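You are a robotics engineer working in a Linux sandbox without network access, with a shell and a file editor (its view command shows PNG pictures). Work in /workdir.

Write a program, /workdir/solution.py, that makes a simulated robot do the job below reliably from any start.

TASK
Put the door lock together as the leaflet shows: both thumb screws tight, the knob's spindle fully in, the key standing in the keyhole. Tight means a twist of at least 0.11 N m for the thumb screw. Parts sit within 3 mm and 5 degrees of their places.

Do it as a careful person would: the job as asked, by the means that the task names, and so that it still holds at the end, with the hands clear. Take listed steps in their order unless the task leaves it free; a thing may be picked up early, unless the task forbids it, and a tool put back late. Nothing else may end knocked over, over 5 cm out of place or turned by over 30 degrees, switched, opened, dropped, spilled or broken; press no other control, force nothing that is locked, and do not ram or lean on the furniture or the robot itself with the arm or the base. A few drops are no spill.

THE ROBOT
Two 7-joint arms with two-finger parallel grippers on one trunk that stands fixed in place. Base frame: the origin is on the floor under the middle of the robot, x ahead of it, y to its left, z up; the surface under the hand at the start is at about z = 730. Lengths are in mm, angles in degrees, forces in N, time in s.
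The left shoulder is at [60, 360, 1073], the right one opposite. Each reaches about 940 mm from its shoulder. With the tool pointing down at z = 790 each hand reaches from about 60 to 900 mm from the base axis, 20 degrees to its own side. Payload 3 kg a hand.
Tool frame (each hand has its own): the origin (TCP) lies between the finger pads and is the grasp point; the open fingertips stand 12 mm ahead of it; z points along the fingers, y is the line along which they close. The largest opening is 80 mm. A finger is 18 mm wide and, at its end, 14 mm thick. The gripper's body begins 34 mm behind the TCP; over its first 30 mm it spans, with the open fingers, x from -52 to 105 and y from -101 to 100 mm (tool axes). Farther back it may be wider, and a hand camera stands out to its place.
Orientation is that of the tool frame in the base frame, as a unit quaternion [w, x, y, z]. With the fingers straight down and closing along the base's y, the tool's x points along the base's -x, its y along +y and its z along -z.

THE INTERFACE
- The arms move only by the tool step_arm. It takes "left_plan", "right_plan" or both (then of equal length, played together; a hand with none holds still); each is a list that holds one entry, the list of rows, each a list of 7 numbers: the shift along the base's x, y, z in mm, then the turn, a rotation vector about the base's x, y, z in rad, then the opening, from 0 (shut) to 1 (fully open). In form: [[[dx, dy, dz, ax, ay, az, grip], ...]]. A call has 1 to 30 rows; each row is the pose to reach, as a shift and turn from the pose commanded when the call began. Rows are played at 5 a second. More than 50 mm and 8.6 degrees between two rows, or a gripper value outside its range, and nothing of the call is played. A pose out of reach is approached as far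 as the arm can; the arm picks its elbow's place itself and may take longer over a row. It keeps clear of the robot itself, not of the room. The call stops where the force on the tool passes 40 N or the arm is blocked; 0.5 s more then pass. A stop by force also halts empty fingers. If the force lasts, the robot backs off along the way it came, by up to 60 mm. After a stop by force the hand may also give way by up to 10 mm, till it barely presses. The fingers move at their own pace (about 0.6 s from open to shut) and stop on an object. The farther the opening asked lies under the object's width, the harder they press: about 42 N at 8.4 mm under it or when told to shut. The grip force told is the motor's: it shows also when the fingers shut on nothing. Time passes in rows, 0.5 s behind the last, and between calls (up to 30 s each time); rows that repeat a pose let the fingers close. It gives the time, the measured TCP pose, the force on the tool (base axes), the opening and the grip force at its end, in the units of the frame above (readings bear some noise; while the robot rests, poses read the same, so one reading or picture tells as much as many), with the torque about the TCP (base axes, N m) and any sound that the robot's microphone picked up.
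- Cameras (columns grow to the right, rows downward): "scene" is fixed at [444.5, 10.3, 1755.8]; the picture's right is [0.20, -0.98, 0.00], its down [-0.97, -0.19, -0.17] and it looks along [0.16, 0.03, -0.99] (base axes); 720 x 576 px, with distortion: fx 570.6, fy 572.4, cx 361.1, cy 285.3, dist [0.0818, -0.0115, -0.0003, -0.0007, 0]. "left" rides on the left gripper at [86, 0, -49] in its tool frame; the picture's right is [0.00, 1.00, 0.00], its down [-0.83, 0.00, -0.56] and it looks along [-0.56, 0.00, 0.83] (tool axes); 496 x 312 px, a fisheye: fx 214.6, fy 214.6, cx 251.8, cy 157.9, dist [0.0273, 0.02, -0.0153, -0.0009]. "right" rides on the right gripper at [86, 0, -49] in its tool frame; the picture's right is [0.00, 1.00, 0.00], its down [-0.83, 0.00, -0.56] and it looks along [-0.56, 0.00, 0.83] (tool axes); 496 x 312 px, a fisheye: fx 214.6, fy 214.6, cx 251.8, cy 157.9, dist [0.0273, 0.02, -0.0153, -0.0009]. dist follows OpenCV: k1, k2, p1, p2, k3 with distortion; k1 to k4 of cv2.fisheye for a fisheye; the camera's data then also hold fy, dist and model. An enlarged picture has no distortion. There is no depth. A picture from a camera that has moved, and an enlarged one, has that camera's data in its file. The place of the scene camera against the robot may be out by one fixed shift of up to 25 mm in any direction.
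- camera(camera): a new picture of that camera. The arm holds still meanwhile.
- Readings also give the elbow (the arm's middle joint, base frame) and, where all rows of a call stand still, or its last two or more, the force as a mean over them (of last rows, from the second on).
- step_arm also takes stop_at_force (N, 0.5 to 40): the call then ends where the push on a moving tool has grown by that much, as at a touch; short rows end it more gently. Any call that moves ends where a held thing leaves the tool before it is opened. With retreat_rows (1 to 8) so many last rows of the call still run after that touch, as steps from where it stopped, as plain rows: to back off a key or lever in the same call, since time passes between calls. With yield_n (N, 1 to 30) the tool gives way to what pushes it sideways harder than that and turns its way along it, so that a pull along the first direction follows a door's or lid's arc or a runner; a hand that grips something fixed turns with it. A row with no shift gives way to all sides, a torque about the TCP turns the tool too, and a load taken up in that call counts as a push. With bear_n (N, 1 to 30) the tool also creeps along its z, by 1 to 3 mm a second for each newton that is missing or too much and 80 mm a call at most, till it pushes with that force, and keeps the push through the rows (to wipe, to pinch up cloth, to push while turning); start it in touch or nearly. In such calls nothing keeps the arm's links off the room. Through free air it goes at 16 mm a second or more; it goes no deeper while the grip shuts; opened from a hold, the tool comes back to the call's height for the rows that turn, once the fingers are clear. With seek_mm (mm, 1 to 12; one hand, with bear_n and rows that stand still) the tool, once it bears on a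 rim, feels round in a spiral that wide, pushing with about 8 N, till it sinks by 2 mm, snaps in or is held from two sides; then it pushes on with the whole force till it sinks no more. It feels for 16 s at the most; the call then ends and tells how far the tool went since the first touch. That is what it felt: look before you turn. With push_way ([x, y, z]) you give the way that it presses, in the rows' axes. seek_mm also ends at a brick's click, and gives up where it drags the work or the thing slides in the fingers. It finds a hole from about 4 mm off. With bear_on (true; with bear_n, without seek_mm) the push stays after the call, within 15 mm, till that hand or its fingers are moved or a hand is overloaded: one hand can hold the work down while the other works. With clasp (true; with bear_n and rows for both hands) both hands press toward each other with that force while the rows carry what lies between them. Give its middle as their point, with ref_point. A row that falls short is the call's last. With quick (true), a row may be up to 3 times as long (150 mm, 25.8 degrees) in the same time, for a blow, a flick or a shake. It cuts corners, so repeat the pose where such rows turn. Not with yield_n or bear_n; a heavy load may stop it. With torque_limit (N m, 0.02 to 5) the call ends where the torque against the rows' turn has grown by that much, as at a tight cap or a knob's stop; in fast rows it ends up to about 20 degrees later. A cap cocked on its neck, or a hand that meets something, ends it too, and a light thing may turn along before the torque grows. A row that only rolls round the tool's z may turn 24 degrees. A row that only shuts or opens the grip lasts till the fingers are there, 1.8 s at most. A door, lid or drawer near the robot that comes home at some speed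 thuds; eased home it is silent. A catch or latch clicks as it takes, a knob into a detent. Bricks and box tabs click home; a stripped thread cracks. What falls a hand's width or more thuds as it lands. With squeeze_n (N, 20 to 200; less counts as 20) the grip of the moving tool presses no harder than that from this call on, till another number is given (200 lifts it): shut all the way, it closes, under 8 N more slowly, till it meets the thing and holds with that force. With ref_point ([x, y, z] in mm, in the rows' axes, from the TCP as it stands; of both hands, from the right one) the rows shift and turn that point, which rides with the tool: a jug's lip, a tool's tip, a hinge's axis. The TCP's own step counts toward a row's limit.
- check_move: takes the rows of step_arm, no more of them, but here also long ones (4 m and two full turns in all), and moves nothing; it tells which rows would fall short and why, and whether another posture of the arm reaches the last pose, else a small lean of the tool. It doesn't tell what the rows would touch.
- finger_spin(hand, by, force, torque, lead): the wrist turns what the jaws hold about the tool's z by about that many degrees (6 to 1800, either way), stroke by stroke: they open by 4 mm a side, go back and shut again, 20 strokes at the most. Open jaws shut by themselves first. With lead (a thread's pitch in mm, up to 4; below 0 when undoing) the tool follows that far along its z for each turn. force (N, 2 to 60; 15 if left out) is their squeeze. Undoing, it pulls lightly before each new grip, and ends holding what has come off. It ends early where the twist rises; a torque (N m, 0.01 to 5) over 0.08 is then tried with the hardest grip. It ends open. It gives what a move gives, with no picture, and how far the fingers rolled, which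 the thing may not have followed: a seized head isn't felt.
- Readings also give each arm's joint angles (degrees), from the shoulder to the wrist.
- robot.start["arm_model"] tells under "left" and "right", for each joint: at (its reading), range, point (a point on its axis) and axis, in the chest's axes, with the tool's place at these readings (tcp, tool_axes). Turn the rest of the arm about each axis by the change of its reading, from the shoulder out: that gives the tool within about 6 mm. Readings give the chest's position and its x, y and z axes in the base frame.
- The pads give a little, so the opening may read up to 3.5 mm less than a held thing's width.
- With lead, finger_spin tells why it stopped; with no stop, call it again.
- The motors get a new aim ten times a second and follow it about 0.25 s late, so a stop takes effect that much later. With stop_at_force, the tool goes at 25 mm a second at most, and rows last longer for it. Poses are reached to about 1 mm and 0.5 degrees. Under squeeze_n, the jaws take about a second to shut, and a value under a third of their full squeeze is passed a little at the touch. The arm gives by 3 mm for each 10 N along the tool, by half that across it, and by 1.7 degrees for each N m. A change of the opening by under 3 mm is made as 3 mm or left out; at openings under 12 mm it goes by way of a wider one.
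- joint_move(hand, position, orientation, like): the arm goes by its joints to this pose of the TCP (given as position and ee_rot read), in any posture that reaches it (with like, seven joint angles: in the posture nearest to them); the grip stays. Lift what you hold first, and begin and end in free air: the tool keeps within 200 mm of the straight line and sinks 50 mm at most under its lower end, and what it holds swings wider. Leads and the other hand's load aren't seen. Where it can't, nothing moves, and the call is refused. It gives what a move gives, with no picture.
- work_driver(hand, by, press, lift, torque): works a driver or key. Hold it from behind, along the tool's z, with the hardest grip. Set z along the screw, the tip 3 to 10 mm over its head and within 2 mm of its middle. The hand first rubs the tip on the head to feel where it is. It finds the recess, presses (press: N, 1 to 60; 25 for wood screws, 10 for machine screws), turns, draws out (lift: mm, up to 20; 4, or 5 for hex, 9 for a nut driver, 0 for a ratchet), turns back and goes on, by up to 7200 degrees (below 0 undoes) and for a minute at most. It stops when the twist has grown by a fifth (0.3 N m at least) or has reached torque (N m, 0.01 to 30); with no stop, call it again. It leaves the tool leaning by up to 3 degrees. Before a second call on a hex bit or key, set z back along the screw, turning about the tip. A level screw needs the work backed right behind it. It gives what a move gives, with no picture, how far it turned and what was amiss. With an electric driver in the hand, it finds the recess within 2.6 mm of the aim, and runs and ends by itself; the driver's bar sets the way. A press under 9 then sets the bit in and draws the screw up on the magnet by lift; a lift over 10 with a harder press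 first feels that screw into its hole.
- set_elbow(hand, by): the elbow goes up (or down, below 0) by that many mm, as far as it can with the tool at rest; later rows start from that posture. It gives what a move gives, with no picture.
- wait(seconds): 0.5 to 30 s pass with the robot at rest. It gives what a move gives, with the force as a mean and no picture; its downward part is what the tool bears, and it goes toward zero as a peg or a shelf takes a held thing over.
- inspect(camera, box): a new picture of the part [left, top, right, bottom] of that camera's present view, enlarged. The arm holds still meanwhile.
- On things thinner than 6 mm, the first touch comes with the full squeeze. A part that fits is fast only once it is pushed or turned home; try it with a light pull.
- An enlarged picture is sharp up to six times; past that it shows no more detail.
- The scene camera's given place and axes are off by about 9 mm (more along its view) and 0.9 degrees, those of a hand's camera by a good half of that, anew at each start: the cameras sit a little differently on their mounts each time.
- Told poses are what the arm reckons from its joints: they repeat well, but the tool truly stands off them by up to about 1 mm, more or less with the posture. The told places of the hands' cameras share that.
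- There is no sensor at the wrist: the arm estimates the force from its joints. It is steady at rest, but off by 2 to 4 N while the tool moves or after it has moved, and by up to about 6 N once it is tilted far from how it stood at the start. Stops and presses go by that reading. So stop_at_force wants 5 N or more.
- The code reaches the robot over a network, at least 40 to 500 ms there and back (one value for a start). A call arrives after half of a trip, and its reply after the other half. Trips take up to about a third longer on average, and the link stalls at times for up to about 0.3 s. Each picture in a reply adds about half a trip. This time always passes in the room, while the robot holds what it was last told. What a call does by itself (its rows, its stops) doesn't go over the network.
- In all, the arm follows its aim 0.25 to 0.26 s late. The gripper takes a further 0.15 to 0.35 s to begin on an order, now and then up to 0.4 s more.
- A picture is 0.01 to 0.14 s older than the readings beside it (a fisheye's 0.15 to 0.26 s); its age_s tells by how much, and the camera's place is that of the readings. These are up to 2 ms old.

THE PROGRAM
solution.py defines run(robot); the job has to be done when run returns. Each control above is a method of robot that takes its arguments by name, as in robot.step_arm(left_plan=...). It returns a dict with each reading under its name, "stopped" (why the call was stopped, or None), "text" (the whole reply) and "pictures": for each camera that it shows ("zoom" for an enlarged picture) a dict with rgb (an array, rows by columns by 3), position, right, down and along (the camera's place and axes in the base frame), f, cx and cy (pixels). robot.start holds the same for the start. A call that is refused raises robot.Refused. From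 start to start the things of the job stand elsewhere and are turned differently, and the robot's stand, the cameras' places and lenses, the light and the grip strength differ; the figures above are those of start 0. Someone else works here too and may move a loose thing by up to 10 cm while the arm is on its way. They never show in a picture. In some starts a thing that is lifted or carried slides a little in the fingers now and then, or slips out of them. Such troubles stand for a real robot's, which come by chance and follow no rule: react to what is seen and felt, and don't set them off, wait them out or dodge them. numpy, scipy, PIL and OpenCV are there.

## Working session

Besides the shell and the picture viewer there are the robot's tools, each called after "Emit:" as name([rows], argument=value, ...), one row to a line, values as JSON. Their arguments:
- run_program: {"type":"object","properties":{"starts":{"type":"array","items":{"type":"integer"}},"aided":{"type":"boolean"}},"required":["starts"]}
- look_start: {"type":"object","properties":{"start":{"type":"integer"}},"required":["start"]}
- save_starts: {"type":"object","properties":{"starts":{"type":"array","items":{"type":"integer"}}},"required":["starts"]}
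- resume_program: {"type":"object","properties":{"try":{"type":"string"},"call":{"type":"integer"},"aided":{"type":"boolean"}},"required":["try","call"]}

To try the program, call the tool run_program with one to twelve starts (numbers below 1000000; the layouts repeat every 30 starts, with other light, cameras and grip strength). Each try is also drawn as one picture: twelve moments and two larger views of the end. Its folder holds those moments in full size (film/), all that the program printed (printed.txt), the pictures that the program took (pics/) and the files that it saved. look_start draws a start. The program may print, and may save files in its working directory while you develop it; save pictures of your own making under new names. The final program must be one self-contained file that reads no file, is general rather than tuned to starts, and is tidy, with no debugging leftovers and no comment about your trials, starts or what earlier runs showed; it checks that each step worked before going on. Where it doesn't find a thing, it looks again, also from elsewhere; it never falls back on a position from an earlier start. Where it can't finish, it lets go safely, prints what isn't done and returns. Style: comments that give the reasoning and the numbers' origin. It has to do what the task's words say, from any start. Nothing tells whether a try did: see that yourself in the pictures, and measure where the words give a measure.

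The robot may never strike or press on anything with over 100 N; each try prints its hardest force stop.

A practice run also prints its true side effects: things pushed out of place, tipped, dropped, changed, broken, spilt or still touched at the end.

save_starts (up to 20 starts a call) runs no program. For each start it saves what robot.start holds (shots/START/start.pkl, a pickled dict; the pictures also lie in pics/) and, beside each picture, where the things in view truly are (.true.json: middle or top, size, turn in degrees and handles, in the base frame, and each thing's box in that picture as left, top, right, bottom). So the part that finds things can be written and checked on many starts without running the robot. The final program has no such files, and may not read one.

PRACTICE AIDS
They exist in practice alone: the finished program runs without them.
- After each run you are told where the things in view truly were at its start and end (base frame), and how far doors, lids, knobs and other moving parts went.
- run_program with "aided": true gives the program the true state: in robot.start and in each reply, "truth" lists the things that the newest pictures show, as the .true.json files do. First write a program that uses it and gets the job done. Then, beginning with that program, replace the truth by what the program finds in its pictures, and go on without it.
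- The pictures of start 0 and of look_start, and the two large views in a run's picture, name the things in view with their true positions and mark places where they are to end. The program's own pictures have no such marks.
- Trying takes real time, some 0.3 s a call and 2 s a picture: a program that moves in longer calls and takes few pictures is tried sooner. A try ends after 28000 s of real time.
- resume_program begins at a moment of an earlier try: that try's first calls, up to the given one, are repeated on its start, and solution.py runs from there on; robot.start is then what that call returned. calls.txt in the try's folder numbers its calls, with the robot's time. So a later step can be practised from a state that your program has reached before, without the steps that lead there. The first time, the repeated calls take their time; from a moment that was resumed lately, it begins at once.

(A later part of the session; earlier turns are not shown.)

Emit:
resume_program(try="019_start0", call=353, aided=true)

```text
start 0: the program ran to its end; ended at 907 s after 19 calls; force stops 0; side effects: rim screw0 is still touched; picture: runs/022_start0/film.png
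truly, at the start (base frame, mm): lock case middle [726.0, 135.0, 742.0], turned -68.0 degrees; dead bolt middle [623.0, 333.0, 737.0], turned -72.0 degrees; latch bolt middle [714.0, 416.0, 737.0], turned 72.0 degrees; square-holed follower middle [616.0, 204.0, 739.0], turned 152.0 degrees; latch spring middle [756.0, -12.0, 737.0], turned 150.0 degrees; lock lever middle [829.0, 402.0, 751.0], turned -4.0 degrees; lock lever middle [825.0, 347.0, 751.0], turned -4.0 degrees; lock lever middle [822.0, 293.0, 751.0], turned -4.0 degrees; lock cover middle [792.0, -136.0, 755.0], turned 177.0 degrees; door knob middle [570.0, -193.0, 767.0], turned -126.0 degrees; iron key middle [649.0, -187.0, 774.0], turned -90.0 degrees; thumb screw middle [648.0, -97.0, 767.0], turned -90.0 degrees; thumb screw middle [648.0, -142.0, 767.0], turned -90.0 degrees; screw holder middle [649.0, -172.0, 748.0], turned -90.0 degrees; cover holder middle [775.0, -149.0, 739.0], turned -78.0 degrees; lever holder middle [829.0, 347.0, 740.0], turned -94.0 degrees
truly, at the end (base frame, mm): lock case middle [630.0, 98.0, 742.0], turned -68.0 degrees; dead bolt middle [627.0, 65.0, 740.0], turned -68.0 degrees; latch bolt middle [666.0, 95.0, 740.0], turned -68.0 degrees; lock cover middle [631.0, 98.0, 758.0], turned -68.0 degrees; door knob middle [570.0, -193.0, 767.0], turned -126.0 degrees; iron key middle [650.0, -186.0, 774.0], turned -90.0 degrees; thumb screw middle [662.0, 46.0, 754.0], turned -91.0 degrees; thumb screw middle [649.0, -141.0, 767.0], turned -90.0 degrees; screw holder middle [650.0, -171.0, 748.0], turned -90.0 degrees; cover holder middle [775.0, -149.0, 739.0], turned -78.0 degrees; lock leaflet middle [999.0, 63.0, 863.0], turned -88.0 degrees; lever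 holder middle [829.0, 347.0, 740.0], turned -94.0 degrees
```

```bash
cd /workdir && cut -c1-300 runs/022_start0/log.txt
```

```text
[0s c1]   ! camera {'camera': 'left'} taken
[0s c1] start [('thumb screw', [685.0, 44.0, 755.0], 121.0), ('lock cover', [647.0, 90.0, 758.0], -60.0)] [685.3  43.8 768. ]
[0s c1] {'name': 'thumb screw', 'centre': [685.0, 44.0, 755.0], 'size': [16.0, 16.0, 20.0], 'yaw': 121.0, 'tilt': 0, 'foot_top_z': [745.0, 765.0]}
[621s c2]   ! finger_spin {'hand': 'left', 'by': 360, 'lead': 0.8, 'torque': 0.05} fingers rolled: 166.0 | strokes: 5 | stopped: the twist at the wrist rose to the torque asked for
[621s c3]   ! camera {'camera': 'left'} taken
[621s c3] 0.05 [('thumb screw', [686.0, 44.0, 754.0], -50.0), ('lock cover', [647.0, 91.0, 758.0], -60.0)] [685.6  44.  767.9]
[643s c4]   ! finger_spin {'hand': 'left', 'by': 360, 'lead': 0.01, 'torque': 0.08} fingers rolled: 12.0 | strokes: 2 | stopped: the twist at the wrist rose to the torque asked for
[643s c5]   ! camera {'camera': 'left'} taken
[643s c5] 0.08 [('thumb screw', [686.0, 44.0, 754.0], -57.0), ('lock cover', [647.0, 91.0, 758.0], -60.0)] [685.5  44.  767.9]
[656s c6]   ! finger_spin {'hand': 'left', 'by': 360, 'lead': 0.01, 'torque': 0.11} fingers rolled: 2.0 | strokes: 2 | stopped: the twist at the wrist rose to the torque asked for
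[656s c7]   ! camera {'camera': 'left'} taken
[656s c7] 0.11 [('thumb screw', [686.0, 44.0, 754.0], -60.0), ('lock cover', [647.0, 91.0, 758.0], -60.0)] [685.5  44.2 768.1]
[713s c8]   ! finger_spin {'hand': 'left', 'by': 360, 'lead': 0.01, 'torque': 0.14} fingers rolled: 256.0 | strokes: 7 | stopped: the twist at the wrist rose to the torque asked for
[713s c9]   ! camera {'camera': 'left'} taken
[713s c9] 0.14 [('thumb screw', [686.0, 44.0, 754.0], -63.0), ('lock cover', [647.0, 91.0, 758.0], -60.0)] [685.2  43.8 769. ]
[756s c10]   ! finger_spin {'hand': 'left', 'by': 360, 'lead': 0.01, 'torque': 0.14} fingers rolled: 360.0 | strokes: 6
[756s c11]   ! camera {'camera': 'left'} taken
[756s c11] 0.14 [('thumb screw', [685.0, 43.0, 754.0], -65.0), ('lock cover', [647.0, 90.0, 758.0], -60.0)] [684.9  43.8 770.7]
[790s c12]   ! finger_spin {'hand': 'left', 'by': 360, 'lead': 0.01, 'torque': 0.18} fingers rolled: 360.0 | strokes: 3
[790s c13]   ! camera {'camera': 'left'} taken
[790s c13] 0.18 [('thumb screw', [685.0, 43.0, 754.0], -67.0), ('lock cover', [647.0, 90.0, 758.0], -60.0)] [684.4  43.3 772. ]
[821s c14]   ! finger_spin {'hand': 'left', 'by': 360, 'lead': 0.01, 'torque': 0.25} fingers rolled: 360.0 | strokes: 3
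[821s c15]   ! camera {'camera': 'left'} taken
[821s c15] 0.25 [('thumb screw', [684.0, 43.0, 754.0], -68.0), ('lock cover', [646.0, 90.0, 758.0], -61.0)] [684.6  43.5 773.7]
[865s c16]   ! finger_spin {'hand': 'left', 'by': 360, 'lead': 0.01, 'torque': 0.4} fingers rolled: 360.0 | strokes: 4
[865s c17]   ! camera {'camera': 'left'} taken
[865s c17] 0.4 [('thumb screw', [680.0, 40.0, 754.0], -71.0), ('lock cover', [643.0, 88.0, 758.0], -63.0)] [686.9  43.5 775.3]
[906s c18]   ! finger_spin {'hand': 'left', 'by': 360, 'lead': 0.01, 'torque': 0.8} fingers rolled: 212.0 | strokes: 3 | stopped: the grip shut on nothing
[906s c19]   ! camera {'camera': 'left'} taken
[906s c19] 0.8 [('thumb screw', [662.0, 46.0, 754.0], -91.0), ('lock cover', [631.0, 98.0, 758.0], -68.0)] [679.3  39.7 776.8]
```

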